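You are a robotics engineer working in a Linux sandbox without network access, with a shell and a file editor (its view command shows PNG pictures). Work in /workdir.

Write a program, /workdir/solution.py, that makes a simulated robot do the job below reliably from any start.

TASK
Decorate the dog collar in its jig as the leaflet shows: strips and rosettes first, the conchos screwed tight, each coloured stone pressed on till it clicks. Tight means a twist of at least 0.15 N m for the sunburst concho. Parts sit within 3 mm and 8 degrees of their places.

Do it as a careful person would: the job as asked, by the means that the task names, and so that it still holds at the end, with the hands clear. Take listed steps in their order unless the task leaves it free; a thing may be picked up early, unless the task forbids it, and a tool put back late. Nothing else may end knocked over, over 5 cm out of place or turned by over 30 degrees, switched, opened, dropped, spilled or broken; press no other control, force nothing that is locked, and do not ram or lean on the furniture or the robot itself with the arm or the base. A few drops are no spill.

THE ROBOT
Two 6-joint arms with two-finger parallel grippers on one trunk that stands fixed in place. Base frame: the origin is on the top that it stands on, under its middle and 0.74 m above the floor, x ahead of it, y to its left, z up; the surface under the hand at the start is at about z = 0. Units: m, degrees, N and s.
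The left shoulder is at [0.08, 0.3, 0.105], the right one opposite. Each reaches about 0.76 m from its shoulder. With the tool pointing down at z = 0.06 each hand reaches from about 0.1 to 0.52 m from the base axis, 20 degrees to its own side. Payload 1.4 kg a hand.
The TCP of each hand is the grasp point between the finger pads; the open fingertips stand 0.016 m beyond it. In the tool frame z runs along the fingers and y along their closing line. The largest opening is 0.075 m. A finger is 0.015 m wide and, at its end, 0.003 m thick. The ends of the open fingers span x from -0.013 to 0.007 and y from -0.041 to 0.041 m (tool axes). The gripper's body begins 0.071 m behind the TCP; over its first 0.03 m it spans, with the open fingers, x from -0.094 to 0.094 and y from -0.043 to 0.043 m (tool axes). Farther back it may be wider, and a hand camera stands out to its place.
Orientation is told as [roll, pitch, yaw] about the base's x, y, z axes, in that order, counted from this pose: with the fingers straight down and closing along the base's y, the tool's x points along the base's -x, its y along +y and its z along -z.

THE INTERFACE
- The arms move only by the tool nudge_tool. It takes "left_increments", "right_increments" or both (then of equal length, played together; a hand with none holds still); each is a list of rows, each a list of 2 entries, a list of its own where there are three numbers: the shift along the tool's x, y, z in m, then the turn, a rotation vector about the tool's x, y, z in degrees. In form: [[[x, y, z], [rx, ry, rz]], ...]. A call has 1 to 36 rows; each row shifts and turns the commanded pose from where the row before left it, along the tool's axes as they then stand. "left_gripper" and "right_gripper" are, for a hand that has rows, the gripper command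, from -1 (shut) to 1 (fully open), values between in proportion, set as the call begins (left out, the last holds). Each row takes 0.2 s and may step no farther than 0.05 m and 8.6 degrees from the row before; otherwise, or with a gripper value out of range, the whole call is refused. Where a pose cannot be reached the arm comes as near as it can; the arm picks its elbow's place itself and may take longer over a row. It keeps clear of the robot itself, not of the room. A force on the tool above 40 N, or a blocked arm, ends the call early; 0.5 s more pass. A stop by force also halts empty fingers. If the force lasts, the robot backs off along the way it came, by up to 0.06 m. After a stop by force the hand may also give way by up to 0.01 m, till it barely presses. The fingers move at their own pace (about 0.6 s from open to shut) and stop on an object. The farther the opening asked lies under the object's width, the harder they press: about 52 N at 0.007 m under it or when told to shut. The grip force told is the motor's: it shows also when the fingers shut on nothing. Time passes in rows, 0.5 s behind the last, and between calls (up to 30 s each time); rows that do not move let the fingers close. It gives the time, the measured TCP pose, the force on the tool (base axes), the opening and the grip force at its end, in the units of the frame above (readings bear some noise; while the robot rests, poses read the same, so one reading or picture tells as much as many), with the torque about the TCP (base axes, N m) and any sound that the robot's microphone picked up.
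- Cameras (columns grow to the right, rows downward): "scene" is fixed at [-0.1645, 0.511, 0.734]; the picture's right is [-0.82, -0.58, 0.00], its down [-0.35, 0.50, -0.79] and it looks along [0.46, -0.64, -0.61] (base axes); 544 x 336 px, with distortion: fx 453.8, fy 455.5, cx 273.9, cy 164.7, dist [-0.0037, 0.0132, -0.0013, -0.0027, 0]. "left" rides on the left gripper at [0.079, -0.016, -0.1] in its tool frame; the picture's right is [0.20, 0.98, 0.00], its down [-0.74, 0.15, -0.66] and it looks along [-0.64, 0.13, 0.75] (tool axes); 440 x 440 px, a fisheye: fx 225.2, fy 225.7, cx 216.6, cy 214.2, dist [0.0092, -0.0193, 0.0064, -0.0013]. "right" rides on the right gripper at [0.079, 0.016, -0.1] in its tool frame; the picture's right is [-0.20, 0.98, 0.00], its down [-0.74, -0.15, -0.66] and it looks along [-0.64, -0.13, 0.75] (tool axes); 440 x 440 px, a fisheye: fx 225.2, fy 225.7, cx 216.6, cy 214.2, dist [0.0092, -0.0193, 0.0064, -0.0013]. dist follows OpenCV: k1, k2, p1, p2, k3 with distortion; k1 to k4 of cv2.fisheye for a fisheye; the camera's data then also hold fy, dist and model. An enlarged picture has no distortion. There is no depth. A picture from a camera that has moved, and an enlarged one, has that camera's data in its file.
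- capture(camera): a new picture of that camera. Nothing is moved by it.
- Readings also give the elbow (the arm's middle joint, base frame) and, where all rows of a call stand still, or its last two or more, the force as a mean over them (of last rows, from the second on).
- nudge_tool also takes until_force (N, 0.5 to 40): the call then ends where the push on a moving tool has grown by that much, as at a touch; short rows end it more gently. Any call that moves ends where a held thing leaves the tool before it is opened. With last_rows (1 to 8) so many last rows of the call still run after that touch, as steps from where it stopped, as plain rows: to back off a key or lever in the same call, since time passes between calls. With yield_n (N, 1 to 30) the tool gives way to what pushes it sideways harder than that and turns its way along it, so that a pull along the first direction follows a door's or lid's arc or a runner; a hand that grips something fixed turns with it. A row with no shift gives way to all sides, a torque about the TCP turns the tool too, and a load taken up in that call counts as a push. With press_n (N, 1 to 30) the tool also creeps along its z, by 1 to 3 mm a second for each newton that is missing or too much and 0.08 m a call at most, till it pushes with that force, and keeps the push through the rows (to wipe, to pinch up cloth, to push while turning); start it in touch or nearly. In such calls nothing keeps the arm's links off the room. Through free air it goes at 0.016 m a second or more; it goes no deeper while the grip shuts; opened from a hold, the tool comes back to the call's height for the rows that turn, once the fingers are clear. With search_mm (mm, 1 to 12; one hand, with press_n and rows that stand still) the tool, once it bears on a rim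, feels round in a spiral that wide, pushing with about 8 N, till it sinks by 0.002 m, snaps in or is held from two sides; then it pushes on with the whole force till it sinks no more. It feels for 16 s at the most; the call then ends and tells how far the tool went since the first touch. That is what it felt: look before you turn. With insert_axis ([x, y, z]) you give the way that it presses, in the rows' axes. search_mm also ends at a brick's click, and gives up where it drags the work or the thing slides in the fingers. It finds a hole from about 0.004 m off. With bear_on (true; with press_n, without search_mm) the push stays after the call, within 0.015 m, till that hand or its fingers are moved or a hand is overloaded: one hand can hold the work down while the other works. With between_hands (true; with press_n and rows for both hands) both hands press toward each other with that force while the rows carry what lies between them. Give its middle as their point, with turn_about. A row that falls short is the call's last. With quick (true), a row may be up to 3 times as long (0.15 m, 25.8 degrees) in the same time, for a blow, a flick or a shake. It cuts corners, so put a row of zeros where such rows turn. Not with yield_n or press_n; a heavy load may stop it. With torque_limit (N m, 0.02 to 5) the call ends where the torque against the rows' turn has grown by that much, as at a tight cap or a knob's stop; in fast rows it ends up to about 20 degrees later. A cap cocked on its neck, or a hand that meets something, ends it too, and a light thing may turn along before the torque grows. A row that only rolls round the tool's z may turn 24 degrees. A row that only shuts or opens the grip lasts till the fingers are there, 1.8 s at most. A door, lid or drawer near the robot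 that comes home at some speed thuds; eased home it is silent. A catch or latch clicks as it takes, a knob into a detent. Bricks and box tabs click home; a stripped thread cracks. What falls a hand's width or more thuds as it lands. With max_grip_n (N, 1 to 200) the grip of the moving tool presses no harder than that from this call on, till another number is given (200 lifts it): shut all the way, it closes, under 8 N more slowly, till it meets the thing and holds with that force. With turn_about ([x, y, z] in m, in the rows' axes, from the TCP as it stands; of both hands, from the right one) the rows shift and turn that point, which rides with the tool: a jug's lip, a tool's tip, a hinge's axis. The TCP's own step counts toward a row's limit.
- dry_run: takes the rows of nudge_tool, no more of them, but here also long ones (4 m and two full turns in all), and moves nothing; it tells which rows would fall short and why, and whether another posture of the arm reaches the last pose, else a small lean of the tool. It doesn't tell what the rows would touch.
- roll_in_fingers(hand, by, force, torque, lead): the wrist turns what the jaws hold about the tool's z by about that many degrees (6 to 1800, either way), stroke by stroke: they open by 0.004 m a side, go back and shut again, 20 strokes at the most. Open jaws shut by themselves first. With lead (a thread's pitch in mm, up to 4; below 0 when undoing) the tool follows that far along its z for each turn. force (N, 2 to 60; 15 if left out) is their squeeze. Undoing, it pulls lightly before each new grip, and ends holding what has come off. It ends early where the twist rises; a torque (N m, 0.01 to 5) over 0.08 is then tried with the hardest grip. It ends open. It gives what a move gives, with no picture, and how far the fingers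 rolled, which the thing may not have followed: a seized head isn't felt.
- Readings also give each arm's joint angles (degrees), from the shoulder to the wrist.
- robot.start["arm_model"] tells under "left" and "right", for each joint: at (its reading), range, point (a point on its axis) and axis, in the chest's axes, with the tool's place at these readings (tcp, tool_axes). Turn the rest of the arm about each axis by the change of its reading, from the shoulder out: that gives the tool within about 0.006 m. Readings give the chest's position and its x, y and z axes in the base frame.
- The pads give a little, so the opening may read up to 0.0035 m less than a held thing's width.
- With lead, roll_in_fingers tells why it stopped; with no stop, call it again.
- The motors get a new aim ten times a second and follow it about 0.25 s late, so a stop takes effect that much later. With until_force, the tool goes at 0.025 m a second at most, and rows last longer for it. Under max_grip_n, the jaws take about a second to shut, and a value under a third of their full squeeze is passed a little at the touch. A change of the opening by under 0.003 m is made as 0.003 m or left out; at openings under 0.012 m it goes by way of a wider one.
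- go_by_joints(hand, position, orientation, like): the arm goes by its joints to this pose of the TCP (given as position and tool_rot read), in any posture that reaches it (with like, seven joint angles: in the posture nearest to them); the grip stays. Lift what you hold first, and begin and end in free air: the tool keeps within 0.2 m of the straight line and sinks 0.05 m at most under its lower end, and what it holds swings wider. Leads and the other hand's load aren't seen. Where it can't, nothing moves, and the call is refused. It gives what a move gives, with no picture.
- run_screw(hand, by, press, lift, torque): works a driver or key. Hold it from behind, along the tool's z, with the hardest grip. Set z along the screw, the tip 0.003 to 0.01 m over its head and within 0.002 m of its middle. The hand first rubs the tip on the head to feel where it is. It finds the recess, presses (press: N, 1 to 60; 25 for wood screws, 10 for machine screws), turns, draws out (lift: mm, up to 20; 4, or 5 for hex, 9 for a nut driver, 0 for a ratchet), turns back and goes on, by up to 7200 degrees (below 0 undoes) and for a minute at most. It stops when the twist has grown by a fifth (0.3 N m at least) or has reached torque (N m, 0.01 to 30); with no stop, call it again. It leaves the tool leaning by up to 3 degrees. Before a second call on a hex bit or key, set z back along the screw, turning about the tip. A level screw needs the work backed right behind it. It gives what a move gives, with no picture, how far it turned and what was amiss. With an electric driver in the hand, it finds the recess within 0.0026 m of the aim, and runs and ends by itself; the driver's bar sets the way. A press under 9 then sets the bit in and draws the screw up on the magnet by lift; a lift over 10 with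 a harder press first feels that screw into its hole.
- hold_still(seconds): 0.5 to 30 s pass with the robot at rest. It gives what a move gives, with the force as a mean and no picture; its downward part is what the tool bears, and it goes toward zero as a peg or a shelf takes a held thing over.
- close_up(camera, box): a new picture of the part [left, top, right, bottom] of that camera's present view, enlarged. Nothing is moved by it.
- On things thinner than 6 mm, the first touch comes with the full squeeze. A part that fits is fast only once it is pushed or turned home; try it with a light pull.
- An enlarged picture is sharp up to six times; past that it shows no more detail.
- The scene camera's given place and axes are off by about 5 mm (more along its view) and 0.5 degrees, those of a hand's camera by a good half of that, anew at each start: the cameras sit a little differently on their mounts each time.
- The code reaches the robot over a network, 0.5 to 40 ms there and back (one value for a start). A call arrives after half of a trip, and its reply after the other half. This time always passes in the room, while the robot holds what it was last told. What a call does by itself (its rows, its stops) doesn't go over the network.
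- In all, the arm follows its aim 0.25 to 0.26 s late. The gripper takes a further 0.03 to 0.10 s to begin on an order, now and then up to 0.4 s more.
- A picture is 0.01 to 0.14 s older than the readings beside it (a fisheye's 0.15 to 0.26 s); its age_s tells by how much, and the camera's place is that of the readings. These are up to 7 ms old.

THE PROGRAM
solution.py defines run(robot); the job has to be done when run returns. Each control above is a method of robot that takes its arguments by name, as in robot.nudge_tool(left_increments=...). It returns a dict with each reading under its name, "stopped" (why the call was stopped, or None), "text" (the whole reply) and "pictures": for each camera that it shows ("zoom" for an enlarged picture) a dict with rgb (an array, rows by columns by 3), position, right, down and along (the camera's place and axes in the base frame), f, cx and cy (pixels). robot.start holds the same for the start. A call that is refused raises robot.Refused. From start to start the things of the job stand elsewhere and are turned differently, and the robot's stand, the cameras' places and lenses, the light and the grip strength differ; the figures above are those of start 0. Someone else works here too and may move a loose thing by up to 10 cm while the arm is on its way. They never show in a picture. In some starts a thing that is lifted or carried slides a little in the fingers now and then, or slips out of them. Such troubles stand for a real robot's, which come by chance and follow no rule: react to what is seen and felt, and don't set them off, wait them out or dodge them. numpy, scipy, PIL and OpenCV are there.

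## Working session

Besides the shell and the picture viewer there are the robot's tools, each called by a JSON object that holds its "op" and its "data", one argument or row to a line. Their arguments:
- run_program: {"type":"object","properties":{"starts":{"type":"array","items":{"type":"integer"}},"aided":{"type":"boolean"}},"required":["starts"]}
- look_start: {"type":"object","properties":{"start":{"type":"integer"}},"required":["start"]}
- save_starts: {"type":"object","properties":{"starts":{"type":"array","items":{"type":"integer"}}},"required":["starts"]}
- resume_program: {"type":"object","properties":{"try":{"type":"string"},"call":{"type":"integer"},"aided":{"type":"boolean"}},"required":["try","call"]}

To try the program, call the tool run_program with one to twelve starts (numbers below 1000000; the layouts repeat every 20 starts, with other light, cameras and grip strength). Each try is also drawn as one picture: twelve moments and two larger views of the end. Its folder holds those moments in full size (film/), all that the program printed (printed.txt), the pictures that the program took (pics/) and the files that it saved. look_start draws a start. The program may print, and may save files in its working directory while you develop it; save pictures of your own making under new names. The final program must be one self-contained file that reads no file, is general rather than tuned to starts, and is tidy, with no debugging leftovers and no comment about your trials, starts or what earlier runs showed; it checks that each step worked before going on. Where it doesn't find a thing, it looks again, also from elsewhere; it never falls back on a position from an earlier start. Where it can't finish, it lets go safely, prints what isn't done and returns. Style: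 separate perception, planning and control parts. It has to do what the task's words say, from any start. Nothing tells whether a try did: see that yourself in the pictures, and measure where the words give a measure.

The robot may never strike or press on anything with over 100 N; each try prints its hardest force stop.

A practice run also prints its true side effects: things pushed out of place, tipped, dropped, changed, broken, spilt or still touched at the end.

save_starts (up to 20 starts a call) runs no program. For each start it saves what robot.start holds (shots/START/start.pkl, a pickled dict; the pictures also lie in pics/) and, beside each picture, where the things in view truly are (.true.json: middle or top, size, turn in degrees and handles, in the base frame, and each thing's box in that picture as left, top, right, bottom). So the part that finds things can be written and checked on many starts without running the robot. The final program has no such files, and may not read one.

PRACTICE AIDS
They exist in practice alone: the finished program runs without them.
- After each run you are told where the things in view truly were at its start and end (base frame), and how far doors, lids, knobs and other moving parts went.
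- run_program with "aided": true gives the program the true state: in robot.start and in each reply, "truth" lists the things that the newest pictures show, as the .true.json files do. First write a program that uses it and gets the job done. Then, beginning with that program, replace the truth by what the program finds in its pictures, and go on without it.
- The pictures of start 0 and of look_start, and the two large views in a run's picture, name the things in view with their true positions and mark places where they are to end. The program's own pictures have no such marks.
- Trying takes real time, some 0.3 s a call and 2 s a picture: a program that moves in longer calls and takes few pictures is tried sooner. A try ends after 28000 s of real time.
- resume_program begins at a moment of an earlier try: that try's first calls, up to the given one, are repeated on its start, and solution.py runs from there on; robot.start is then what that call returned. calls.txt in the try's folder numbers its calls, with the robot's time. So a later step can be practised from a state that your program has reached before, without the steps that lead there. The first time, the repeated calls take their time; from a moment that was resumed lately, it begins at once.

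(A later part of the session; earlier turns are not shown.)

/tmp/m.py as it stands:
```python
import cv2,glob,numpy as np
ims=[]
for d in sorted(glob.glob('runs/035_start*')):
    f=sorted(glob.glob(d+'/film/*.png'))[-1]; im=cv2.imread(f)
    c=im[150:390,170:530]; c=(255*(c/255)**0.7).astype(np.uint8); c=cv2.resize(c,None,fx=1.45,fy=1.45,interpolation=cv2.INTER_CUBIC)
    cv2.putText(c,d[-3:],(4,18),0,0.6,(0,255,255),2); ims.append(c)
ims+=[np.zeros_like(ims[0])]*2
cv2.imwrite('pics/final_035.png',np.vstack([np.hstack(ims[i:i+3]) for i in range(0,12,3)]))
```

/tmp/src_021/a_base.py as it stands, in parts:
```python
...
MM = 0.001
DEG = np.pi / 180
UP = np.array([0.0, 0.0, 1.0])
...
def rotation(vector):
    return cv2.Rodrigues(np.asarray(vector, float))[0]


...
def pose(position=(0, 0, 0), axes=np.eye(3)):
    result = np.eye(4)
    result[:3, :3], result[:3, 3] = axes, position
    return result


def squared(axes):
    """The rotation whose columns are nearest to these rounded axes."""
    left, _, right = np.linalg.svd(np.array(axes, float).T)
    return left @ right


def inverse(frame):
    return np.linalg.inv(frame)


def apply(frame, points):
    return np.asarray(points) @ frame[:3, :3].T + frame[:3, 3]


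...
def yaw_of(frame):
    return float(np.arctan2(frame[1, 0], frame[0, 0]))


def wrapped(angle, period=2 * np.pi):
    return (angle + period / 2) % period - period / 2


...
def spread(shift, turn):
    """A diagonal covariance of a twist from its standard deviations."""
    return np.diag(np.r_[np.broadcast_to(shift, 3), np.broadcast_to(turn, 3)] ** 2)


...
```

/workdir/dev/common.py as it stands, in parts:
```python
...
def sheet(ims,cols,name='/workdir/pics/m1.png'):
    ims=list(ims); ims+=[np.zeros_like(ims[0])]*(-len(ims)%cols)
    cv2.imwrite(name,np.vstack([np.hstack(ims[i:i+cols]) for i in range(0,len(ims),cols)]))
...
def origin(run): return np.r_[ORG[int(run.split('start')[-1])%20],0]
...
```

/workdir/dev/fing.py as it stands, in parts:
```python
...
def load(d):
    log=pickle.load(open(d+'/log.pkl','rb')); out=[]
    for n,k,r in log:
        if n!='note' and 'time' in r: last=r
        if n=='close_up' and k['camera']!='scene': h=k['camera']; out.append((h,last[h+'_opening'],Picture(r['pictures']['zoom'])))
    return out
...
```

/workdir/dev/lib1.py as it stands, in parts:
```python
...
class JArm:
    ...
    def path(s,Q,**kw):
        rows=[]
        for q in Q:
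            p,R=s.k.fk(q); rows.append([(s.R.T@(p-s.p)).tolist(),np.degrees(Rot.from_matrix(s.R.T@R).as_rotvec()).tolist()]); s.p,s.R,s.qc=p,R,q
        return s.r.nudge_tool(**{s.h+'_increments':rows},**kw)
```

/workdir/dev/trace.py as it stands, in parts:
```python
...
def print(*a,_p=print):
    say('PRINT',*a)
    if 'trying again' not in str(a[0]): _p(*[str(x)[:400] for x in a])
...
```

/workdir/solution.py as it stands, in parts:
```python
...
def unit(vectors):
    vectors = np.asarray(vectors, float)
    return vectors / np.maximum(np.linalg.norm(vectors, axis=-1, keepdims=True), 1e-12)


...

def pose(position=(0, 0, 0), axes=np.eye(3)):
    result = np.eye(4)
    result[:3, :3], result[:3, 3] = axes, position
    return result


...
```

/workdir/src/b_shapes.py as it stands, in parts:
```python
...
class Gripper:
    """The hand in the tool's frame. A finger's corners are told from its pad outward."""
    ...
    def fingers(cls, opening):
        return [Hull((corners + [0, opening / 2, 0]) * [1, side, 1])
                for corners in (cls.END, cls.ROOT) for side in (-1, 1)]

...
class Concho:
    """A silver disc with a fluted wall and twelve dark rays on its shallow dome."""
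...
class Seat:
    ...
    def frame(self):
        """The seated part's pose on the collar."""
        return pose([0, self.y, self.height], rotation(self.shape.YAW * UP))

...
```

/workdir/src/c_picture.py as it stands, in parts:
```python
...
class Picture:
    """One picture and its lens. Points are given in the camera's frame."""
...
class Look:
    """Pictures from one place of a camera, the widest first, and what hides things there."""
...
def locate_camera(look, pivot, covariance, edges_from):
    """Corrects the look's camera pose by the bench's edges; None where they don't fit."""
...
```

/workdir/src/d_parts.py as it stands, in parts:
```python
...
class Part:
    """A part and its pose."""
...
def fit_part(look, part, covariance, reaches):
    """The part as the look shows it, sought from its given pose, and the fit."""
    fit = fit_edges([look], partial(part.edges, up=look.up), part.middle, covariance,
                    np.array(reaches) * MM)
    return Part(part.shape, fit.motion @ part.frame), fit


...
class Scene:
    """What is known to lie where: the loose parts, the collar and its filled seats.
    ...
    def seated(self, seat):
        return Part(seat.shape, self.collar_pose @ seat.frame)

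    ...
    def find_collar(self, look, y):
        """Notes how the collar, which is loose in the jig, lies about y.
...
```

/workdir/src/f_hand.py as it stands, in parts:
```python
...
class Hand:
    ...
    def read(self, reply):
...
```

{"op": "run_program", "data": {
  "starts": [321,323,324,327,328,331,332,336,337,338]
}}

```text
start 321: the program ran to its end; ended at 2042 s after 823 calls; force stops 0; side effects: none; picture: runs/036_start321/film.png
truly, at the start (base frame, m): leather overlay strip middle [0.395, 0.209, 0.018], turned -94.0 degrees; leather overlay strip middle [0.385, -0.135, 0.018], turned -90.0 degrees; leather rosette middle [0.325, 0.125, 0.018], turned -90.0 degrees; leather rosette middle [0.325, -0.165, 0.018], turned -90.0 degrees; leather rosette middle [0.325, 0.245, 0.018], turned -90.0 degrees; sunburst concho middle [0.332, 0.358, 0.005], turned 3.0 degrees; sunburst concho middle [0.456, -0.218, 0.005], turned -40.0 degrees; sunburst concho middle [0.448, -0.139, 0.005], turned -163.0 degrees; stone stud middle [0.348, -0.026, 0.014], turned 173.0 degrees; stone stud middle [0.303, -0.083, 0.014], turned -3.0 degrees; stone stud middle [0.351, -0.283, 0.006], turned 166.0 degrees; stone stud middle [0.426, -0.051, 0.006], turned 78.0 degrees; stone stud middle [0.156, 0.174, 0.006], turned -171.0 degrees; stone stud middle [0.44, -0.011, 0.006], turned 160.0 degrees; knurled pommel nut middle [0.365, 0.455, 0.011], turned 90.0 degrees; leather handle ring middle [0.29, 0.475, 0.007], turned -90.0 degrees
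truly, at the end (base frame, m): leather overlay strip middle [0.24, 0.179, 0.015], turned -90.0 degrees; leather overlay strip middle [0.24, -0.077, 0.015], turned -90.0 degrees; leather rosette middle [0.24, -0.003, 0.015], turned 68.0 degrees; leather rosette middle [0.239, 0.05, 0.015], turned -89.0 degrees; leather rosette middle [0.239, 0.104, 0.015], turned -135.0 degrees; sunburst concho middle [0.239, 0.104, 0.022], turned 30.0 degrees; sunburst concho middle [0.239, 0.05, 0.022], turned 49.0 degrees; sunburst concho middle [0.239, -0.004, 0.022], turned -89.0 degrees; stone stud middle [0.239, 0.21, 0.023], turned 172.0 degrees; stone stud middle [0.239, -0.078, 0.023], turned -2.0 degrees; stone stud middle [0.239, 0.146, 0.023], turned 136.0 degrees; stone stud middle [0.239, -0.046, 0.023], turned 77.0 degrees; stone stud middle [0.239, 0.178, 0.023], turned -169.0 degrees; stone stud middle [0.239, -0.11, 0.023], turned 161.0 degrees; leather handle ring middle [0.22, 0.485, 0.007], turned -90.0 degrees; leather handle ring middle [0.29, 0.475, 0.007], turned -90.0 degrees
the teal rosette +54 mm from the middle: the left hand was stopped: stopped in row 8 (left hand): the held thing left the tool; the commanded pose is now the measured one; trying again
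the teal rosette -54 mm from the middle: the rosette didn't find its pin; trying again
The collar is decorated.

start 323: the program ran to its end; ended at 2332 s after 953 calls; force stops 0; side effects: none; picture: runs/036_start323/film.png
truly, at the start (base frame, m): leather overlay strip middle [0.334, 0.009, 0.018], turned -89.0 degrees; leather overlay strip middle [0.337, -0.335, 0.018], turned -82.0 degrees; leather rosette middle [0.275, -0.075, 0.018], turned -90.0 degrees; leather rosette middle [0.275, -0.365, 0.018], turned -90.0 degrees; leather rosette middle [0.275, 0.045, 0.018], turned -90.0 degrees; sunburst concho middle [0.395, -0.036, 0.005], turned -111.0 degrees; sunburst concho middle [0.306, -0.461, 0.005], turned 116.0 degrees; sunburst concho middle [0.381, -0.226, 0.005], turned 68.0 degrees; stone stud middle [0.134, -0.032, 0.006], turned -23.0 degrees; stone stud middle [0.306, -0.134, 0.014], turned 160.0 degrees; stone stud middle [0.266, -0.234, 0.014], turned -159.0 degrees; stone stud middle [0.412, 0.076, 0.006], turned 159.0 degrees; stone stud middle [0.303, -0.249, 0.014], turned 28.0 degrees; stone stud middle [0.398, -0.097, 0.006], turned 107.0 degrees; knurled pommel nut middle [0.315, 0.255, 0.011], turned 90.0 degrees; steel butt ring middle [0.32, 0.33, 0.005], turned -90.0 degrees
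truly, at the end (base frame, m): leather overlay strip middle [0.19, -0.022, 0.015], turned -90.0 degrees; leather overlay strip middle [0.189, -0.277, 0.015], turned -90.0 degrees; leather rosette middle [0.189, -0.096, 0.015], turned 0.0 degrees; leather rosette middle [0.19, -0.15, 0.015], turned -90.0 degrees; leather rosette middle [0.19, -0.203, 0.015], turned -90.0 degrees; sunburst concho middle [0.189, -0.203, 0.022], turned 174.0 degrees; sunburst concho middle [0.189, -0.149, 0.022], turned -157.0 degrees; sunburst concho middle [0.189, -0.095, 0.022], turned -134.0 degrees; stone stud middle [0.19, 0.011, 0.023], turned -22.0 degrees; stone stud middle [0.189, -0.021, 0.023], turned 159.0 degrees; stone stud middle [0.189, -0.053, 0.023], turned -158.0 degrees; stone stud middle [0.189, -0.245, 0.023], turned 163.0 degrees; stone stud middle [0.189, -0.277, 0.023], turned 28.0 degrees; stone stud middle [0.189, -0.309, 0.023], turned 109.0 degrees; leather handle ring middle [0.24, 0.275, 0.007], turned -90.0 degrees; steel butt ring middle [0.32, 0.33, 0.005], turned -90.0 degrees
The collar is decorated.

start 324: the program ran to its end; ended at 1971 s after 781 calls; force stops 0; side effects: none; picture: runs/036_start324/film.png
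truly, at the start (base frame, m): leather overlay strip middle [0.397, 0.115, 0.018], turned -90.0 degrees; leather overlay strip middle [0.354, -0.151, 0.01], turned -97.0 degrees; leather rosette middle [0.325, 0.025, 0.018], turned -90.0 degrees; leather rosette middle [0.325, -0.265, 0.018], turned -90.0 degrees; leather rosette middle [0.325, 0.145, 0.018], turned -90.0 degrees; sunburst concho middle [0.275, 0.232, 0.005], turned 3.0 degrees; sunburst concho middle [0.455, -0.256, 0.005], turned -155.0 degrees; sunburst concho middle [0.451, -0.32, 0.005], turned -149.0 degrees; stone stud middle [0.36, -0.055, 0.014], turned 130.0 degrees; stone stud middle [0.444, 0.07, 0.006], turned 74.0 degrees; stone stud middle [0.451, 0.032, 0.006], turned -84.0 degrees; stone stud middle [0.434, -0.136, 0.006], turned -174.0 degrees; stone stud middle [0.343, 0.239, 0.006], turned -106.0 degrees; stone stud middle [0.152, -0.105, 0.006], turned -76.0 degrees; knurled pommel nut middle [0.365, 0.355, 0.011], turned 90.0 degrees; leather handle ring middle [0.29, 0.375, 0.007], turned -90.0 degrees
truly, at the end (base frame, m): leather overlay strip middle [0.24, 0.079, 0.015], turned -90.0 degrees; leather overlay strip middle [0.239, -0.177, 0.015], turned -90.0 degrees; leather rosette middle [0.24, -0.104, 0.015], turned -134.0 degrees; leather rosette middle [0.24, -0.049, 0.015], turned -90.0 degrees; leather rosette middle [0.24, 0.005, 0.015], turned -32.0 degrees; sunburst concho middle [0.239, 0.005, 0.022], turned 32.0 degrees; sunburst concho middle [0.239, -0.049, 0.022], turned -72.0 degrees; sunburst concho middle [0.239, -0.103, 0.022], turned -78.0 degrees; stone stud middle [0.239, -0.209, 0.023], turned 129.0 degrees; stone stud middle [0.239, -0.177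, 0.023], turned 64.0 degrees; stone stud middle [0.239, -0.145, 0.023], turned -114.0 degrees; stone stud middle [0.239, 0.047, 0.023], turned -173.0 degrees; stone stud middle [0.239, 0.079, 0.023], turned -106.0 degrees; stone stud middle [0.239, 0.111, 0.023], turned -47.0 degrees; leather handle ring middle [0.22, 0.385, 0.007], turned -90.0 degrees; leather handle ring middle [0.29, 0.375, 0.007], turned -90.0 degrees
the black strip -128 mm from the middle: the right hand was stopped: stopped in row 19 (right hand): the held thing left the tool; the commanded pose is now the measured one; trying again
The collar is decorated.

start 327: the program ran to its end; ended at 1831 s after 773 calls; force stops 0; side effects: none; picture: runs/036_start327/film.png
truly, at the start (base frame, m): leather overlay strip middle [0.335, 0.165, 0.018], turned -90.0 degrees; leather overlay strip middle [0.335, -0.073, 0.01], turned -92.0 degrees; leather rosette middle [0.275, 0.075, 0.018], turned -90.0 degrees; leather rosette middle [0.275, -0.215, 0.018], turned -90.0 degrees; leather rosette middle [0.275, 0.195, 0.018], turned -90.0 degrees; sunburst concho middle [0.187, 0.287, 0.005], turned 160.0 degrees; sunburst concho middle [0.256, -0.046, 0.013], turned 176.0 degrees; sunburst concho middle [0.236, -0.344, 0.005], turned -37.0 degrees; stone stud middle [0.399, -0.227, 0.006], turned 16.0 degrees; stone stud middle [0.393, 0.158, 0.006], turned 1.0 degrees; stone stud middle [0.378, -0.102, 0.006], turned 158.0 degrees; stone stud middle [0.401, 0.047, 0.006], turned -50.0 degrees; stone stud middle [0.243, 0.263, 0.006], turned 116.0 degrees; stone stud middle [0.256, -0.15, 0.014], turned -147.0 degrees; knurled pommel nut middle [0.315, 0.405, 0.011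], turned 90.0 degrees; steel butt ring middle [0.32, 0.48, 0.005], turned -90.0 degrees
truly, at the end (base frame, m): leather overlay strip middle [0.189, 0.129, 0.015], turned -90.0 degrees; leather overlay strip middle [0.189, -0.128, 0.015], turned -90.0 degrees; leather rosette middle [0.189, 0.054, 0.015], turned -45.0 degrees; leather rosette middle [0.19, 0.0, 0.015], turned -90.0 degrees; leather rosette middle [0.189, -0.053, 0.015], turned -45.0 degrees; sunburst concho middle [0.189, -0.054, 0.022], turned 148.0 degrees; sunburst concho middle [0.189, 0.054, 0.022], turned 180.0 degrees; sunburst concho middle [0.189, 0.0, 0.022], turned 136.0 degrees; stone stud middle [0.189, -0.16, 0.023], turned 16.0 degrees; stone stud middle [0.189, -0.128, 0.023], turned 76.0 degrees; stone stud middle [0.189, 0.096, 0.023], turned 159.0 degrees; stone stud middle [0.189, -0.096, 0.023], turned -51.0 degrees; stone stud middle [0.189, 0.128, 0.023], turned 114.0 degrees; stone stud middle [0.189, 0.16, 0.023], turned -164.0 degrees; knurled pommel nut middle [0.315, 0.405, 0.011], turned 90.0 degrees; leather handle ring middle [0.24, 0.425, 0.007], turned -90.0 degrees
the blue stone -160 mm from the middle: the black strip -128 mm from the middle isn't seen in its place; trying again
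The collar is decorated.

start 328: the program ran to its end; ended at 2245 s after 922 calls; force stops 0; side effects: none; picture: runs/036_start328/film.png
truly, at the start (base frame, m): leather overlay strip middle [0.337, 0.062, 0.018], turned -86.0 degrees; leather overlay strip middle [0.337, -0.283, 0.018], turned -87.0 degrees; leather rosette middle [0.275, -0.025, 0.018], turned -90.0 degrees; leather rosette middle [0.275, -0.315, 0.018], turned -90.0 degrees; leather rosette middle [0.275, 0.095, 0.018], turned -90.0 degrees; sunburst concho middle [0.137, 0.187, 0.005], turned -102.0 degrees; sunburst concho middle [0.398, -0.281, 0.005], turned 53.0 degrees; sunburst concho middle [0.295, -0.43, 0.005], turned -9.0 degrees; stone stud middle [0.407, -0.067, 0.006], turned 59.0 degrees; stone stud middle [0.392, -0.126, 0.006], turned -86.0 degrees; stone stud middle [0.296, -0.188, 0.014], turned 171.0 degrees; stone stud middle [0.315, -0.11, 0.014], turned -177.0 degrees; stone stud middle [0.404, 0.016, 0.006], turned -138.0 degrees; stone stud middle [0.236, -0.118, 0.006], turned 113.0 degrees; knurled pommel nut middle [0.315, 0.305, 0.011], turned 90.0 degrees; steel butt ring middle [0.32, 0.38, 0.005], turned -90.0 degrees
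truly, at the end (base frame, m): leather overlay strip middle [0.189, -0.229, 0.015], turned -90.0 degrees; leather overlay strip middle [0.189, 0.027, 0.015], turned -91.0 degrees; leather rosette middle [0.189, -0.046, 0.015], turned -136.0 degrees; leather rosette middle [0.19, -0.101, 0.015], turned -91.0 degrees; leather rosette middle [0.189, -0.155, 0.015], turned -44.0 degrees; sunburst concho middle [0.189, -0.155, 0.022], turned -151.0 degrees; sunburst concho middle [0.189, -0.101, 0.022], turned 138.0 degrees; sunburst concho middle [0.189, -0.047, 0.022], turned 144.0 degrees; stone stud middle [0.189, -0.261, 0.023], turned 59.0 degrees; stone stud middle [0.189, 0.027, 0.023], turned -86.0 degrees; stone stud middle [0.189, -0.197, 0.023], turned 169.0 degrees; stone stud middle [0.189, -0.005, 0.023], turned -176.0 degrees; stone stud middle [0.189, -0.229, 0.023], turned -136.0 degrees; stone stud middle [0.189, 0.059, 0.023], turned 115.0 degrees; leather handle ring middle [0.24, 0.325, 0.007], turned -90.0 degrees; leather handle ring middle [0.25, 0.395, 0.007], turned -90.0 degrees
the black strip +128 mm from the middle: the fingers missed the strip; trying again
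the teal rosette -54 mm from the middle: the fingers missed the rosette; trying again
the silver concho +54 mm from the middle: the left hand was stopped: stopped in row 3 (left hand): the held thing left the tool; the commanded pose is now the measured one; trying again
the silver concho -54 mm from the middle: the fingers didn't get down beside the concho; trying again
the silver concho -54 mm from the middle: the fingers didn't get down beside the concho; trying again
the silver concho -54 mm from the middle: it found no way there; nothing moved; trying again
the silver concho -54 mm from the middle: the right hand didn't get to its goal; trying again
The collar is decorated.

start 331: the program ran to its end; ended at 1839 s after 773 calls; force stops 0; side effects: none; picture: runs/036_start331/film.png
truly, at the start (base frame, m): leather overlay strip middle [0.335, 0.165, 0.018], turned -90.0 degrees; leather overlay strip middle [0.335, -0.185, 0.018], turned -90.0 degrees; leather rosette middle [0.275, 0.075, 0.018], turned -90.0 degrees; leather rosette middle [0.275, -0.215, 0.018], turned -90.0 degrees; leather rosette middle [0.275, 0.195, 0.018], turned -90.0 degrees; sunburst concho middle [0.329, 0.057, 0.013], turned -19.0 degrees; sunburst concho middle [0.257, -0.349, 0.005], turned 88.0 degrees; sunburst concho middle [0.323, -0.044, 0.013], turned -93.0 degrees; stone stud middle [0.309, -0.324, 0.006], turned -66.0 degrees; stone stud middle [0.401, -0.196, 0.006], turned -164.0 degrees; stone stud middle [0.395, -0.002, 0.006], turned -179.0 degrees; stone stud middle [0.307, -0.109, 0.014], turned 4.0 degrees; stone stud middle [0.33, -0.283, 0.006], turned 6.0 degrees; stone stud middle [0.247, 0.242, 0.006], turned -12.0 degrees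; knurled pommel nut middle [0.315, 0.405, 0.011], turned 90.0 degrees; steel butt ring middle [0.32, 0.48, 0.005], turned -90.0 degrees
truly, at the end (base frame, m): leather overlay strip middle [0.189, 0.127, 0.015], turned -90.0 degrees; leather overlay strip middle [0.189, -0.129, 0.015], turned -90.0 degrees; leather rosette middle [0.19, 0.054, 0.015], turned -67.0 degrees; leather rosette middle [0.19, 0.0, 0.015], turned -90.0 degrees; leather rosette middle [0.189, -0.055, 0.015], turned -135.0 degrees; sunburst concho middle [0.189, 0.053, 0.022], turned 46.0 degrees; sunburst concho middle [0.189, -0.001, 0.022], turned -109.0 degrees; sunburst concho middle [0.189, -0.055, 0.022], turned 1.0 degrees; stone stud middle [0.189, -0.161, 0.023], turned -69.0 degrees; stone stud middle [0.189, -0.129, 0.023], turned -149.0 degrees; stone stud middle [0.189, -0.097, 0.023], turned -178.0 degrees; stone stud middle [0.189, 0.095, 0.023], turned 10.0 degrees; stone stud middle [0.189, 0.127, 0.023], turned 7.0 degrees; stone stud middle [0.189, 0.159, 0.023], turned -9.0 degrees; knurled pommel nut middle [0.315, 0.405, 0.011], turned 90.0 degrees; dog collar middle [0.189, -0.013, 0.015], turned -90.0 degrees
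The collar is decorated.

start 332: the program ran to its end; ended at 1774 s after 746 calls; force stops 0; side effects: none; picture: runs/036_start332/film.png
truly, at the start (base frame, m): leather overlay strip middle [0.381, 0.141, 0.017], turned -93.0 degrees; leather overlay strip middle [0.38, -0.13, 0.015], turned -93.0 degrees; leather rosette middle [0.325, 0.075, 0.018], turned -90.0 degrees; leather rosette middle [0.325, -0.215, 0.018], turned -90.0 degrees; leather rosette middle [0.325, 0.195, 0.018], turned -90.0 degrees; sunburst concho middle [0.306, 0.275, 0.005], turned -4.0 degrees; sunburst concho middle [0.337, -0.025, 0.013], turned -113.0 degrees; sunburst concho middle [0.324, -0.107, 0.013], turned -84.0 degrees; stone stud middle [0.438, 0.072, 0.006], turned 9.0 degrees; stone stud middle [0.371, 0.306, 0.006], turned -36.0 degrees; stone stud middle [0.31, -0.351, 0.006], turned 124.0 degrees; stone stud middle [0.439, -0.119, 0.006], turned 81.0 degrees; stone stud middle [0.43, -0.015, 0.006], turned 49.0 degrees; stone stud middle [0.188, -0.322, 0.006], turned -121.0 degrees; knurled pommel nut middle [0.365, 0.405, 0.011], turned 90.0 degrees; leather handle ring middle [0.29, 0.425, 0.007], turned -90.0 degrees
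truly, at the end (base frame, m): leather overlay strip middle [0.24, 0.127, 0.015], turned -90.0 degrees; leather overlay strip middle [0.239, -0.129, 0.015], turned -90.0 degrees; leather rosette middle [0.239, 0.053, 0.015], turned -45.0 degrees; leather rosette middle [0.24, -0.001, 0.015], turned -90.0 degrees; leather rosette middle [0.24, -0.055, 0.015], turned -135.0 degrees; sunburst concho middle [0.239, -0.001, 0.022], turned 49.0 degrees; sunburst concho middle [0.239, -0.055, 0.022], turned 49.0 degrees; sunburst concho middle [0.239, 0.053, 0.022], turned 74.0 degrees; stone stud middle [0.239, 0.159, 0.023], turned 11.0 degrees; stone stud middle [0.239, 0.127, 0.023], turned -37.0 degrees; stone stud middle [0.239, -0.097, 0.023], turned 80.0 degrees; stone stud middle [0.239, -0.129, 0.023], turned 47.0 degrees; stone stud middle [0.239, -0.161, 0.023], turned -121.0 degrees; leather handle ring middle [0.29, 0.425, 0.007], turned -90.0 degrees; leather handle ring middle [0.22, 0.435, 0.007], turned -90.0 degrees; knurled pommel nut middle [0.365, 0.405, 0.011], turned 90.0 degrees
The collar is decorated.

start 336: the program ran to its end; ended at 2316 s after 923 calls; force stops 0; side effects: none; picture: runs/036_start336/film.png
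truly, at the start (base frame, m): leather overlay strip middle [0.395, -0.014, 0.018], turned -87.0 degrees; leather overlay strip middle [0.376, -0.338, 0.018], turned -88.0 degrees; leather rosette middle [0.325, -0.075, 0.018], turned -90.0 degrees; leather rosette middle [0.325, -0.365, 0.018], turned -90.0 degrees; leather rosette middle [0.325, 0.045, 0.018], turned -90.0 degrees; sunburst concho middle [0.433, 0.11, 0.005], turned -132.0 degrees; sunburst concho middle [0.432, -0.302, 0.005], turned 37.0 degrees; sunburst concho middle [0.371, -0.145, 0.013], turned 51.0 degrees; stone stud middle [0.465, -0.367, 0.006], turned 10.0 degrees; stone stud middle [0.243, 0.15, 0.006], turned -42.0 degrees; stone stud middle [0.444, -0.112, 0.006], turned -34.0 degrees; stone stud middle [0.447, -0.002, 0.006], turned 54.0 degrees; stone stud middle [0.178, -0.226, 0.006], turned 9.0 degrees; stone stud middle [0.461, -0.217, 0.006], turned -180.0 degrees; knurled pommel nut middle [0.365, 0.255, 0.011], turned 90.0 degrees; steel butt ring middle [0.37, 0.33, 0.005], turned -90.0 degrees
truly, at the end (base frame, m): leather overlay strip middle [0.24, -0.279, 0.015], turned -89.0 degrees; leather overlay strip middle [0.24, -0.023, 0.015], turned -90.0 degrees; leather rosette middle [0.24, -0.097, 0.015], turned -135.0 degrees; leather rosette middle [0.24, -0.151, 0.015], turned -90.0 degrees; leather rosette middle [0.24, -0.205, 0.015], turned -90.0 degrees; sunburst concho middle [0.24, -0.205, 0.022], turned -95.0 degrees; sunburst concho middle [0.24, -0.151, 0.022], turned -180.0 degrees; sunburst concho middle [0.24, -0.097, 0.022], turned 171.0 degrees; stone stud middle [0.24, -0.311, 0.023], turned 14.0 degrees; stone stud middle [0.24, -0.023, 0.023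], turned -42.0 degrees; stone stud middle [0.24, -0.055, 0.023], turned -35.0 degrees; stone stud middle [0.24, -0.247, 0.023], turned 54.0 degrees; stone stud middle [0.24, -0.279, 0.023], turned 8.0 degrees; stone stud middle [0.24, 0.009, 0.023], turned -179.0 degrees; tapered brass ferrule middle [0.225, 0.355, 0.008], turned -90.0 degrees; leather handle ring middle [0.22, 0.285, 0.007], turned -90.0 degrees
the silver concho -54 mm from the middle: the concho didn't find its pin; trying again
the blue stone +160 mm from the middle: the stone doesn't sit yet; trying again
The collar is decorated.

start 337: the program ran to its end; ended at 1908 s after 779 calls; force stops 0; side effects: none; picture: runs/036_start337/film.png
truly, at the start (base frame, m): leather overlay strip middle [0.382, 0.213, 0.018], turned -95.0 degrees; leather overlay strip middle [0.339, -0.082, 0.01], turned -86.0 degrees; leather rosette middle [0.325, 0.125, 0.018], turned -90.0 degrees; leather rosette middle [0.325, -0.165, 0.018], turned -90.0 degrees; leather rosette middle [0.325, 0.245, 0.018], turned -90.0 degrees; sunburst concho middle [0.316, 0.354, 0.005], turned -163.0 degrees; sunburst concho middle [0.45, -0.063, 0.005], turned -178.0 degrees; sunburst concho middle [0.447, -0.155, 0.005], turned 65.0 degrees; stone stud middle [0.364, -0.232, 0.006], turned 67.0 degrees; stone stud middle [0.456, 0.077, 0.006], turned 140.0 degrees; stone stud middle [0.181, -0.104, 0.006], turned 125.0 degrees; stone stud middle [0.339, 0.304, 0.006], turned -174.0 degrees; stone stud middle [0.376, 0.099, 0.014], turned 2.0 degrees; stone stud middle [0.451, 0.018, 0.006], turned -89.0 degrees; knurled pommel nut middle [0.365, 0.455, 0.011], turned 90.0 degrees; leather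 handle ring middle [0.29, 0.475, 0.007], turned -90.0 degrees
truly, at the end (base frame, m): leather overlay strip middle [0.24, 0.178, 0.015], turned -90.0 degrees; leather overlay strip middle [0.239, -0.078, 0.015], turned -90.0 degrees; leather rosette middle [0.239, -0.004, 0.015], turned -45.0 degrees; leather rosette middle [0.239, 0.05, 0.015], turned -90.0 degrees; leather rosette middle [0.239, 0.103, 0.015], turned -112.0 degrees; sunburst concho middle [0.239, 0.103, 0.022], turned -133.0 degrees; sunburst concho middle [0.239, -0.005, 0.022], turned -103.0 degrees; sunburst concho middle [0.239, 0.049, 0.022], turned -133.0 degrees; stone stud middle [0.239, -0.111, 0.023], turned 68.0 degrees; stone stud middle [0.239, -0.079, 0.023], turned 141.0 degrees; stone stud middle [0.239, -0.047, 0.023], turned 125.0 degrees; stone stud middle [0.239, 0.145, 0.023], turned -174.0 degrees; stone stud middle [0.239, 0.177, 0.023], turned -1.0 degrees; stone stud middle [0.239, 0.209, 0.023], turned -89.0 degrees; leather handle ring middle [0.29, 0.475, 0.007], turned -90.0 degrees; leather handle ring middle [0.22, 0.485, 0.007], turned -90.0 degrees
The collar is decorated.

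start 338: the program ran to its end; ended at 1872 s after 759 calls; force stops 0; side effects: none; picture: runs/036_start338/film.png
truly, at the start (base frame, m): leather overlay strip middle [0.38, 0.169, 0.018], turned -89.0 degrees; leather overlay strip middle [0.387, -0.188, 0.018], turned -92.0 degrees; leather rosette middle [0.325, 0.075, 0.018], turned -90.0 degrees; leather rosette middle [0.325, -0.215, 0.018], turned -90.0 degrees; leather rosette middle [0.325, 0.195, 0.018], turned -90.0 degrees; sunburst concho middle [0.449, 0.13, 0.005], turned -103.0 degrees; sunburst concho middle [0.346, -0.101, 0.013], turned -104.0 degrees; sunburst concho middle [0.448, -0.196, 0.005], turned 71.0 degrees; stone stud middle [0.294, -0.312, 0.006], turned 56.0 degrees; stone stud middle [0.159, -0.043, 0.006], turned -137.0 degrees; stone stud middle [0.371, 0.083, 0.014], turned 9.0 degrees; stone stud middle [0.361, 0.028, 0.014], turned -126.0 degrees; stone stud middle [0.44, -0.013, 0.006], turned 175.0 degrees; stone stud middle [0.454, 0.028, 0.006], turned 84.0 degrees; knurled pommel nut middle [0.365, 0.405, 0.011], turned 90.0 degrees; leather handle ring middle [0.29, 0.425, 0.007], turned -90.0 degrees
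truly, at the end (base frame, m): leather overlay strip middle [0.239, 0.129, 0.015], turned -90.0 degrees; leather overlay strip middle [0.239, -0.128, 0.015], turned -90.0 degrees; leather rosette middle [0.239, -0.054, 0.015], turned -136.0 degrees; leather rosette middle [0.24, 0.002, 0.015], turned -90.0 degrees; leather rosette middle [0.239, 0.055, 0.015], turned -113.0 degrees; sunburst concho middle [0.239, 0.001, 0.022], turned -60.0 degrees; sunburst concho middle [0.239, -0.053, 0.022], turned 33.0 degrees; sunburst concho middle [0.239, 0.055, 0.022], turned -132.0 degrees; stone stud middle [0.239, 0.161, 0.023], turned 57.0 degrees; stone stud middle [0.239, 0.129, 0.023], turned -134.0 degrees; stone stud middle [0.239, 0.097, 0.023], turned 11.0 degrees; stone stud middle [0.239, -0.095, 0.023], turned -125.0 degrees; stone stud middle [0.239, -0.127, 0.023], turned 175.0 degrees; stone stud middle [0.239, -0.159, 0.023], turned 87.0 degrees; leather handle ring middle [0.22, 0.435, 0.007], turned -90.0 degrees; leather handle ring middle [0.29, 0.425, 0.007], turned -90.0 degrees
The collar is decorated.
```

```bash
cd /workdir; cmp solution.py dev/old/solution_035.py && echo same; sed 's/035/036/g' /tmp/m.py > /tmp/m2.py; python3 /tmp/m2.py
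cat > dev/ro.py <<'E'
from common import *
import json,os
from PIL import Image
run=sys.argv[1]; target=np.array(eval(sys.argv[2]))
out=[]
for j in sorted(glob.glob('/workdir/runs/%s/pics/*_zoom.json'%run),key=lambda f:int(os.path.basename(f).split('_')[0])):
    d=json.load(open(j)); v=target-np.array(d['position']); z=v@d['along']
    im=cv2.imread(j.replace('.json','.png')); u=d['cx']+d['f']*(v@d['right'])/z; w=d['cy']+d['f']*(v@d['down'])/z
    if z>0 and z<0.2 and 40<u<im.shape[1]-40 and 40<w<im.shape[0]-40:
        im=(255*(im/255)**0.7).astype(np.uint8); im=cv2.resize(im,(260,260),interpolation=cv2.INTER_AREA); cv2.putText(im,os.path.basename(j)[:-10],(3,14),0,0.5,(0,255,255),1); out.append(im)
print(len(out)); sheet(out[:30],6,'/workdir/pics/ro.png')
E
cd dev; python3 ro.py 036_start324 '[0.24,0.005,0.016]'
```

```text
same
17
```

View /workdir/pics/final_036.png

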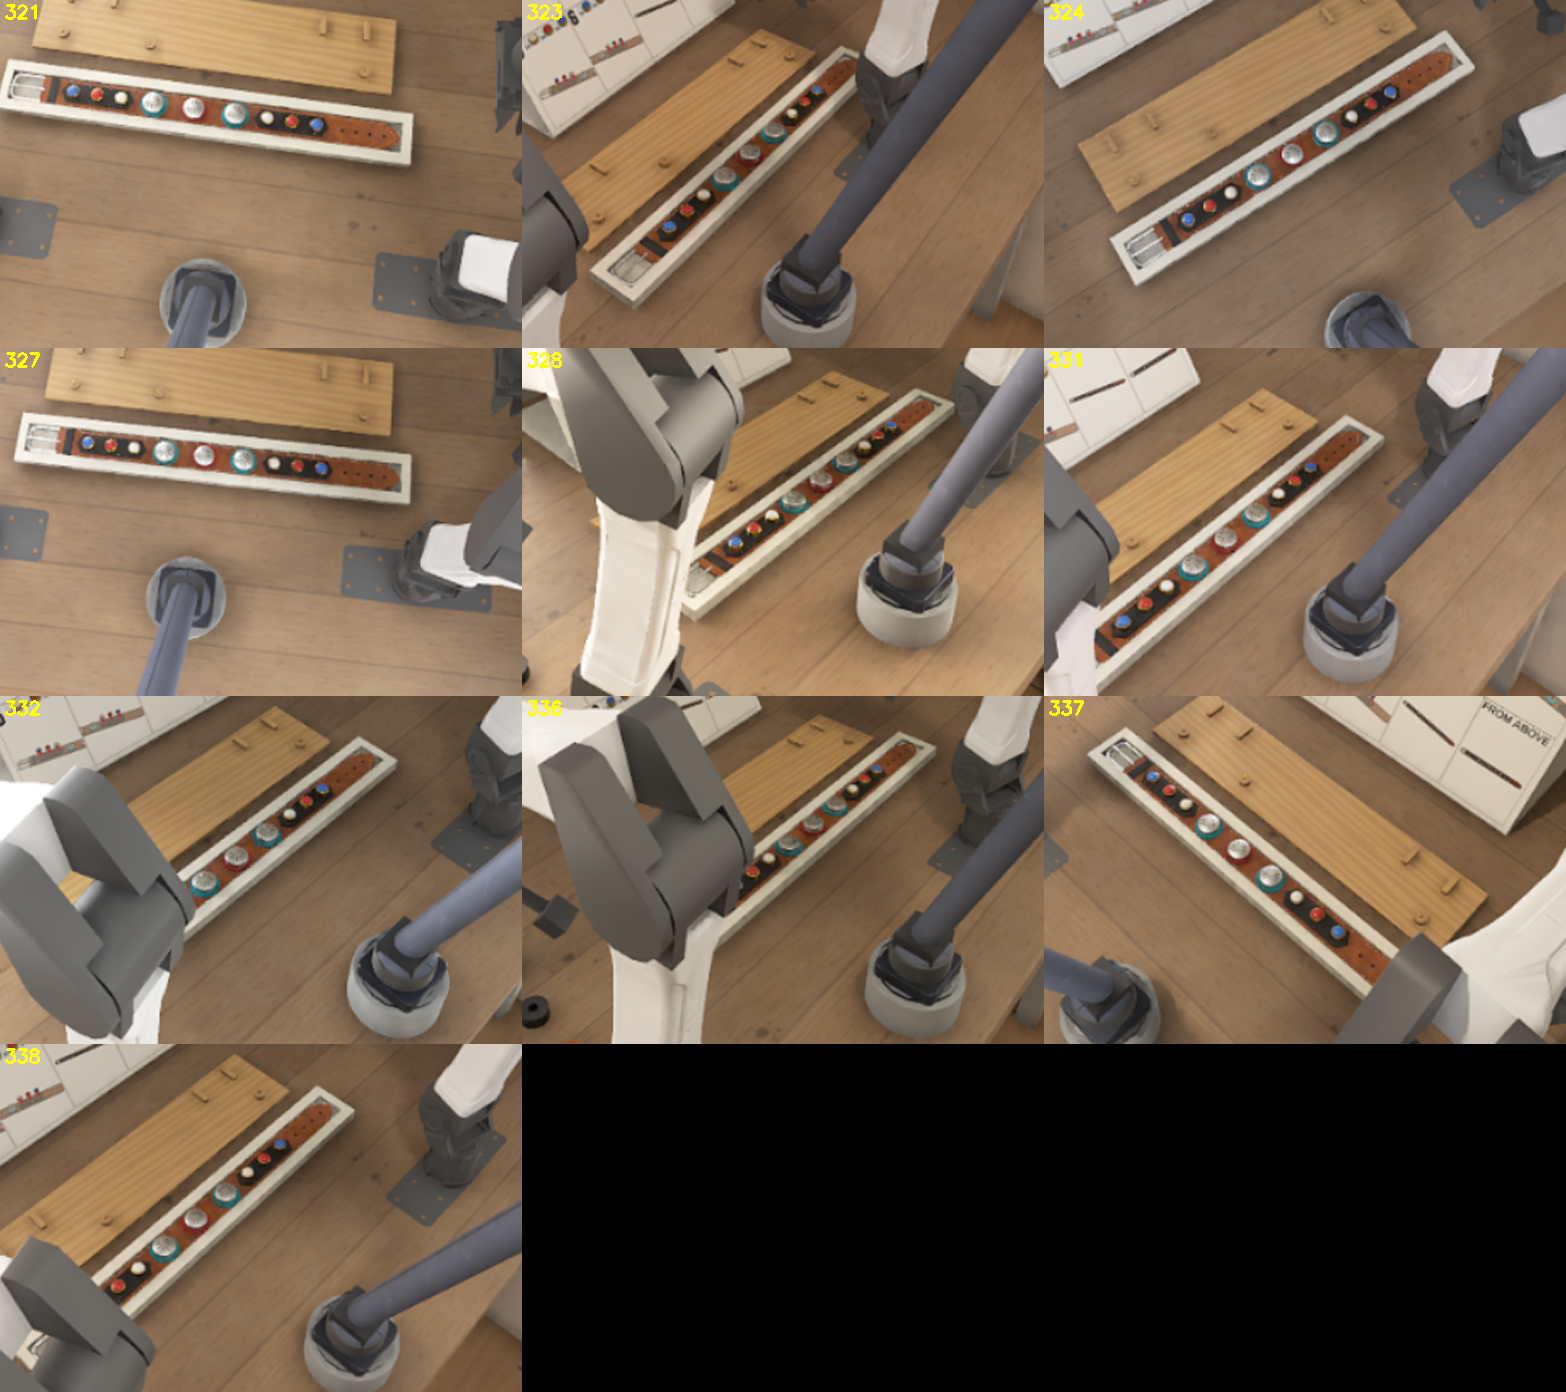

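View /workdir/pics/ro.png

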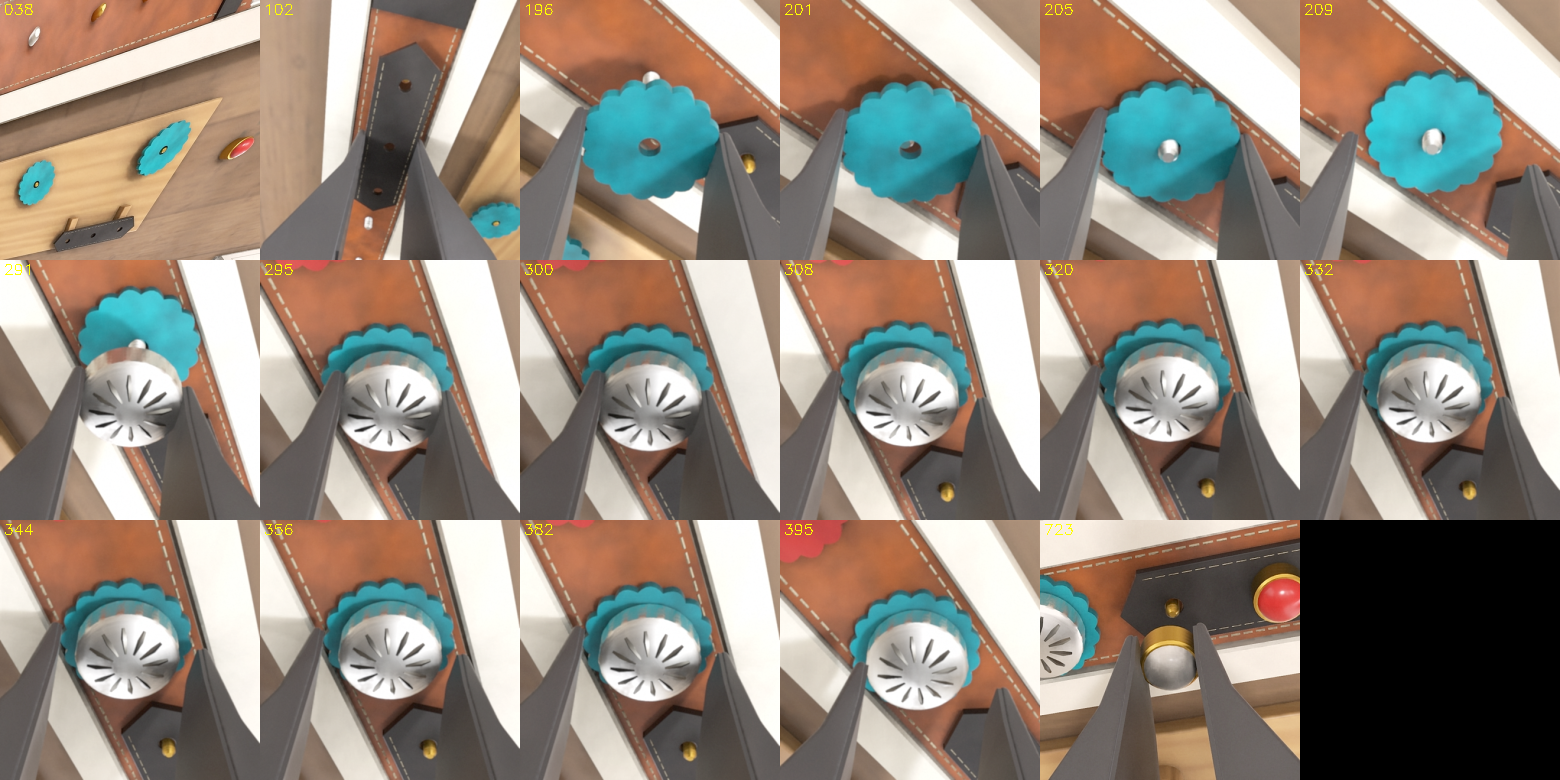

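```bash
cd /workdir/dev; cat > ro2.py <<'E'
from common import *
import json,os
run=sys.argv[1]; ns=eval(sys.argv[2]); y=float(sys.argv[3]); o=origin(run)
def pic(f):
    d=json.load(open(f)); d['rgb']=cv2.imread(f.replace('.json','.png'))[:,:,::-1]; return Picture(d)
fs=sorted(glob.glob('/workdir/runs/%s/pics/*.json'%run),key=lambda f:int(os.path.basename(f).split('_')[0]))
for n in ns:
    i=[k for k,f in enumerate(fs) if os.path.basename(f).startswith('%03d_zoom'%n)][0]
    wide=[f for f in fs[:i] if 'zoom' not in f][-1]
    P=[pic(wide),pic(fs[i])]; S=Scene(pose(-o)); S.filled=S.seats[:2]
    l=Look(P,pose(-o)@P[0].stated_pose)
    fit=locate_camera(l,l.eye+0.13*l.camera[:3,2],spread(6*MM,3*DEG),S.landmarks)
    if not fit: print(n,'no camera'); continue
    S.find_collar(l,y); seat=[s for s in S.seats if s.shape.name=='rosette' and abs(s.y-y)<1e-3][0]
    part=S.seated(seat); res=[]
    for a in np.arange(-11.25,11,2.8)*DEG:
        p,f=fit_part(l,Part(part.shape,part.frame@pose(axes=rotation(a*UP))),spread([0.7*MM,0.7*MM,1*MM],[0.5*DEG,0.5*DEG,3*DEG]),(1.5,1,0.5,0.3,0.2))
        res.append((f.score,wrapped(yaw_of(inverse(part.frame)@p.frame),part.shape.period)/DEG,f.support))
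    print(n,'score %.2f yaw %.1f support %.2f'%max(res),flush=True)
E
timeout 200 python3 ro2.py 036_start324 '[205,209,291,295,300,308,320,332,344,356,382,395]' 0.054
```

```text
205 no camera
209 no camera
291 no camera
295 no camera
300 no camera
308 no camera
320 no camera
332 no camera
344 no camera
356 no camera
382 no camera
395 no camera
```

```bash
cd /workdir/dev; sed -n 1005,1040p ../solution.py; grep -n "class Picture" -A28 ../solution.py; ls ../runs/036_start324/pics | sed -n '/^20[3-9]/p'; cat ../runs/036_start324/pics/208_*.json
```

```text
    def score(shift):
        model = colour_features(Bench.paint(points - [0, shift, 0]))
        return seen @ unit((model - model.mean(0)).ravel()) - 0.001 * (shift / doubt) ** 2

    return pose([0, max(np.arange(-4 * doubt, 4 * doubt, 2 * MM), key=score), 0])


def locate_camera(look, pivot, covariance, edges_from):
    """Corrects the look's camera pose by the bench's edges; None where they don't fit."""
    def attempt(camera, reaches):
        trial = Look(look.pictures, camera, look.blockers)
        fit = fit_edges([trial], edges_from, pivot, 4 * covariance, np.array(reaches) * MM)
        trial.camera = inverse(fit.motion) @ camera
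        return fit, trial

    doubt = np.sqrt(np.linalg.eigvalsh(covariance[:3, :3]).max())
    tries = [attempt(look.camera, (4, 2, 1, 0.5, 0.3))] if doubt < 3 * MM else []
    if not tries or tries[0][0].support < 0.6:
        wider = covariance + spread(3 * MM, 0.7 * DEG)
        for start in (np.eye(4), match_bench(look, pivot, wider)):
            _, trial = attempt(inverse(start) @ look.camera, (10, 7, 4, 2, 1))
            slide = slide_bench(trial, max(doubt, 4 * MM))
            tries.append(attempt(inverse(slide) @ trial.camera, (4, 2, 1, 0.5, 0.3)))
    fit, trial = max(tries, key=lambda tried: tried[0].matched)
    # The less the finding was foreseen, the better the picture has to bear it out.
    surprise = np.linalg.norm(twist_of(trial.camera @ inverse(look.camera), pivot)[:3])
    if fit.support < (0.45 if max(doubt, surprise / 2) < 3 * MM else 0.76) or fit.matched < 60:
        return None
    look.camera = trial.camera
    return fit


def fit_mount(views, opening, mount):
    """The camera's true pose on the hand, from views of the open fingers; None if they fail."""
    fit = fit_edges([Look(pictures, mount) for pictures in views],
698:class Picture:
699-    """One picture and its lens. Points are given in the camera's frame."""
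700-
701-    def __init__(self, data):
702-        self.rgb = np.asarray(data["rgb"], np.float32)
703-        self.focal = np.array([data["f"], data.get("fy") or data["f"]])
704-        self.centre = np.array([data["cx"], data["cy"]])
705-        self.size = np.array(self.rgb.shape[1::-1])
706-        self.fisheye = data.get("model") == "fisheye"
707-        self.distortion = data.get("dist")
708-        self.stated_pose = pose(data["position"],
709-                                squared([data["right"], data["down"], data["along"]]))
710-
711-    def bend(self, angles):
712-        k, square = self.distortion, angles ** 2
713-        return angles * (1 + square * (k[0] + square * (k[1] + square * (k[2] + square * k[3]))))
714-
715-    def project(self, points):
716-        plane, depth = points[..., :2], points[..., 2:]
717-        if self.fisheye:
718-            radius = np.maximum(np.linalg.norm(plane, axis=-1, keepdims=True), 1e-12)
719-            return self.centre + self.focal * plane / radius * self.bend(
720-                np.minimum(np.arctan2(radius, depth), 1.4))
721-        plane = plane / np.maximum(depth, 1e-3)
722-        if self.distortion is not None:
723-            k1, k2, p1, p2, k3 = self.distortion
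724-            square = np.minimum((plane ** 2).sum(-1, keepdims=True), 1.0)
725-            plane = (plane * (1 + square * (k1 + square * (k2 + square * k3)))
726-                     + 2 * plane * (plane @ [[p2], [p1]]) + square * [p2, p1])
204_left.json
204_left.png
205_zoom.json
205_zoom.png
208_left.json
208_left.png
209_zoom.json
209_zoom.png
{"position": [0.1912, -0.0413, 0.1495], "right": [-0.6672, 0.7388, 0.0961], "down": [0.6088, 0.4664, 0.6418], "along": [0.4293, 0.4867, -0.7609], "f": 225.2, "cx": 216.6, "cy": 214.2, "fy": 225.7, "dist": [0.0092, -0.0193, 0.0064, -0.0013], "model": "fisheye", "age_s": 0.228}
```

```bash
cd /workdir/dev; python3 - <<'E'
s=open('ro2.py').read()
s=s.replace("def pic(f):","import inspect\n_t=open('/workdir/src/c_picture.py').read(); _a=_t.index('def locate_camera'); exec(_t[_a:_t.index('def fit_mount')].replace('else 0.76','else 0.4'))\nMOUNT=pose([0.079,-0.016,-0.1],squared([[0.2,0.98,0],[-0.74,0.15,-0.66],[-0.64,0.13,0.75]]))\ndef pic(f):")
s=s.replace("l=Look(P,pose(-o)@P[0].stated_pose)","B=[(b,inverse(MOUNT)) for op in (0.026,0.04) for b in Gripper.fingers(op)]+[(Gripper.BODY,inverse(MOUNT))]; l=Look(P,pose(-o)@P[0].stated_pose,B)")
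s=s.replace("l.eye+0.13*l.camera[:3,2],spread(6*MM,3*DEG)","apply(l.camera@inverse(MOUNT),np.array([0,0,-0.1])),spread(8*MM,3*DEG)")
s=s.replace("S.find_collar(l,y);","cs=S.find_collar(l,y); l.blockers=B+([(Concho().solid,inverse(l.camera)@pose([0,y,0.019]))] if n>292 else []);")
s=s.replace("%max(res),","%max(res),'cam %.2f collar %.2f'%(fit.support,cs),")
open('ro2.py','w').write(s)
E
timeout 200 python3 ro2.py 036_start324 '[205,209,291,295,300,308,320,332,344,356,382,395]' 0.054
```

```text
205 score 0.64 yaw 0.3 support 0.83 cam 0.85 collar 0.61
209 score 0.65 yaw 0.2 support 0.81 cam 0.91 collar 0.67
291 score 0.04 yaw 8.0 support 0.06 cam 0.74 collar 0.39
295 score 0.60 yaw 0.6 support 0.94 cam 0.82 collar 0.57
300 score 0.58 yaw 0.6 support 0.91 cam 0.75 collar 0.57
308 score 0.09 yaw -5.9 support 0.14 cam 0.76 collar 0.43
320 score 0.10 yaw 9.4 support 0.17 cam 0.71 collar 0.46
332 score 0.09 yaw 9.3 support 0.14 cam 0.70 collar 0.47
344 score 0.22 yaw 7.0 support 0.35 cam 0.74 collar 0.48
356 score 0.04 yaw 1.9 support 0.05 cam 0.69 collar 0.45
382 score 0.19 yaw 9.8 support 0.31 cam 0.69 collar 0.47
395 score 0.58 yaw -9.3 support 0.84 cam 0.86 collar 0.61
```

```bash
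cd /workdir/dev; cat > ro3.py <<'E'
from common import *
import json,os
out=[]
for run in ('036_start332','036_start336','036_start338','036_start337'):
    target=origin(run)+[0,0.128 if '337' not in run else -0.128,0.02]; got=[]
    for j in sorted(glob.glob('/workdir/runs/%s/pics/*.json'%run),key=lambda f:int(os.path.basename(f).split('_')[0])):
        if 'zoom' in j or 'scene' in j: continue
        d=json.load(open(j)); v=target-np.array(d['position'])
        if np.linalg.norm(v)<0.19 and unit(v)@d['along']>0.9: got.append(j)
    im=cv2.imread(got[-1].replace('.json','.png')); im=(255*(im/255)**0.7).astype(np.uint8)
    cv2.putText(im,run[-3:]+' '+os.path.basename(got[-1])[:-5],(3,16),0,0.6,(0,255,255),2); out.append(im)
sheet(out,4,'/workdir/pics/ro.png')
E
python3 ro3.py; cd ..; cmp solution.py runs/036_start324/solution.py && echo "solution.py is the tested file"; grep -c "left the tool" runs/03[56]_*/printed.txt | grep -v ":0"
```

```text
solution.py is the tested file
runs/035_start330/printed.txt:1
runs/036_start321/printed.txt:1
runs/036_start324/printed.txt:1
runs/036_start328/printed.txt:1
```

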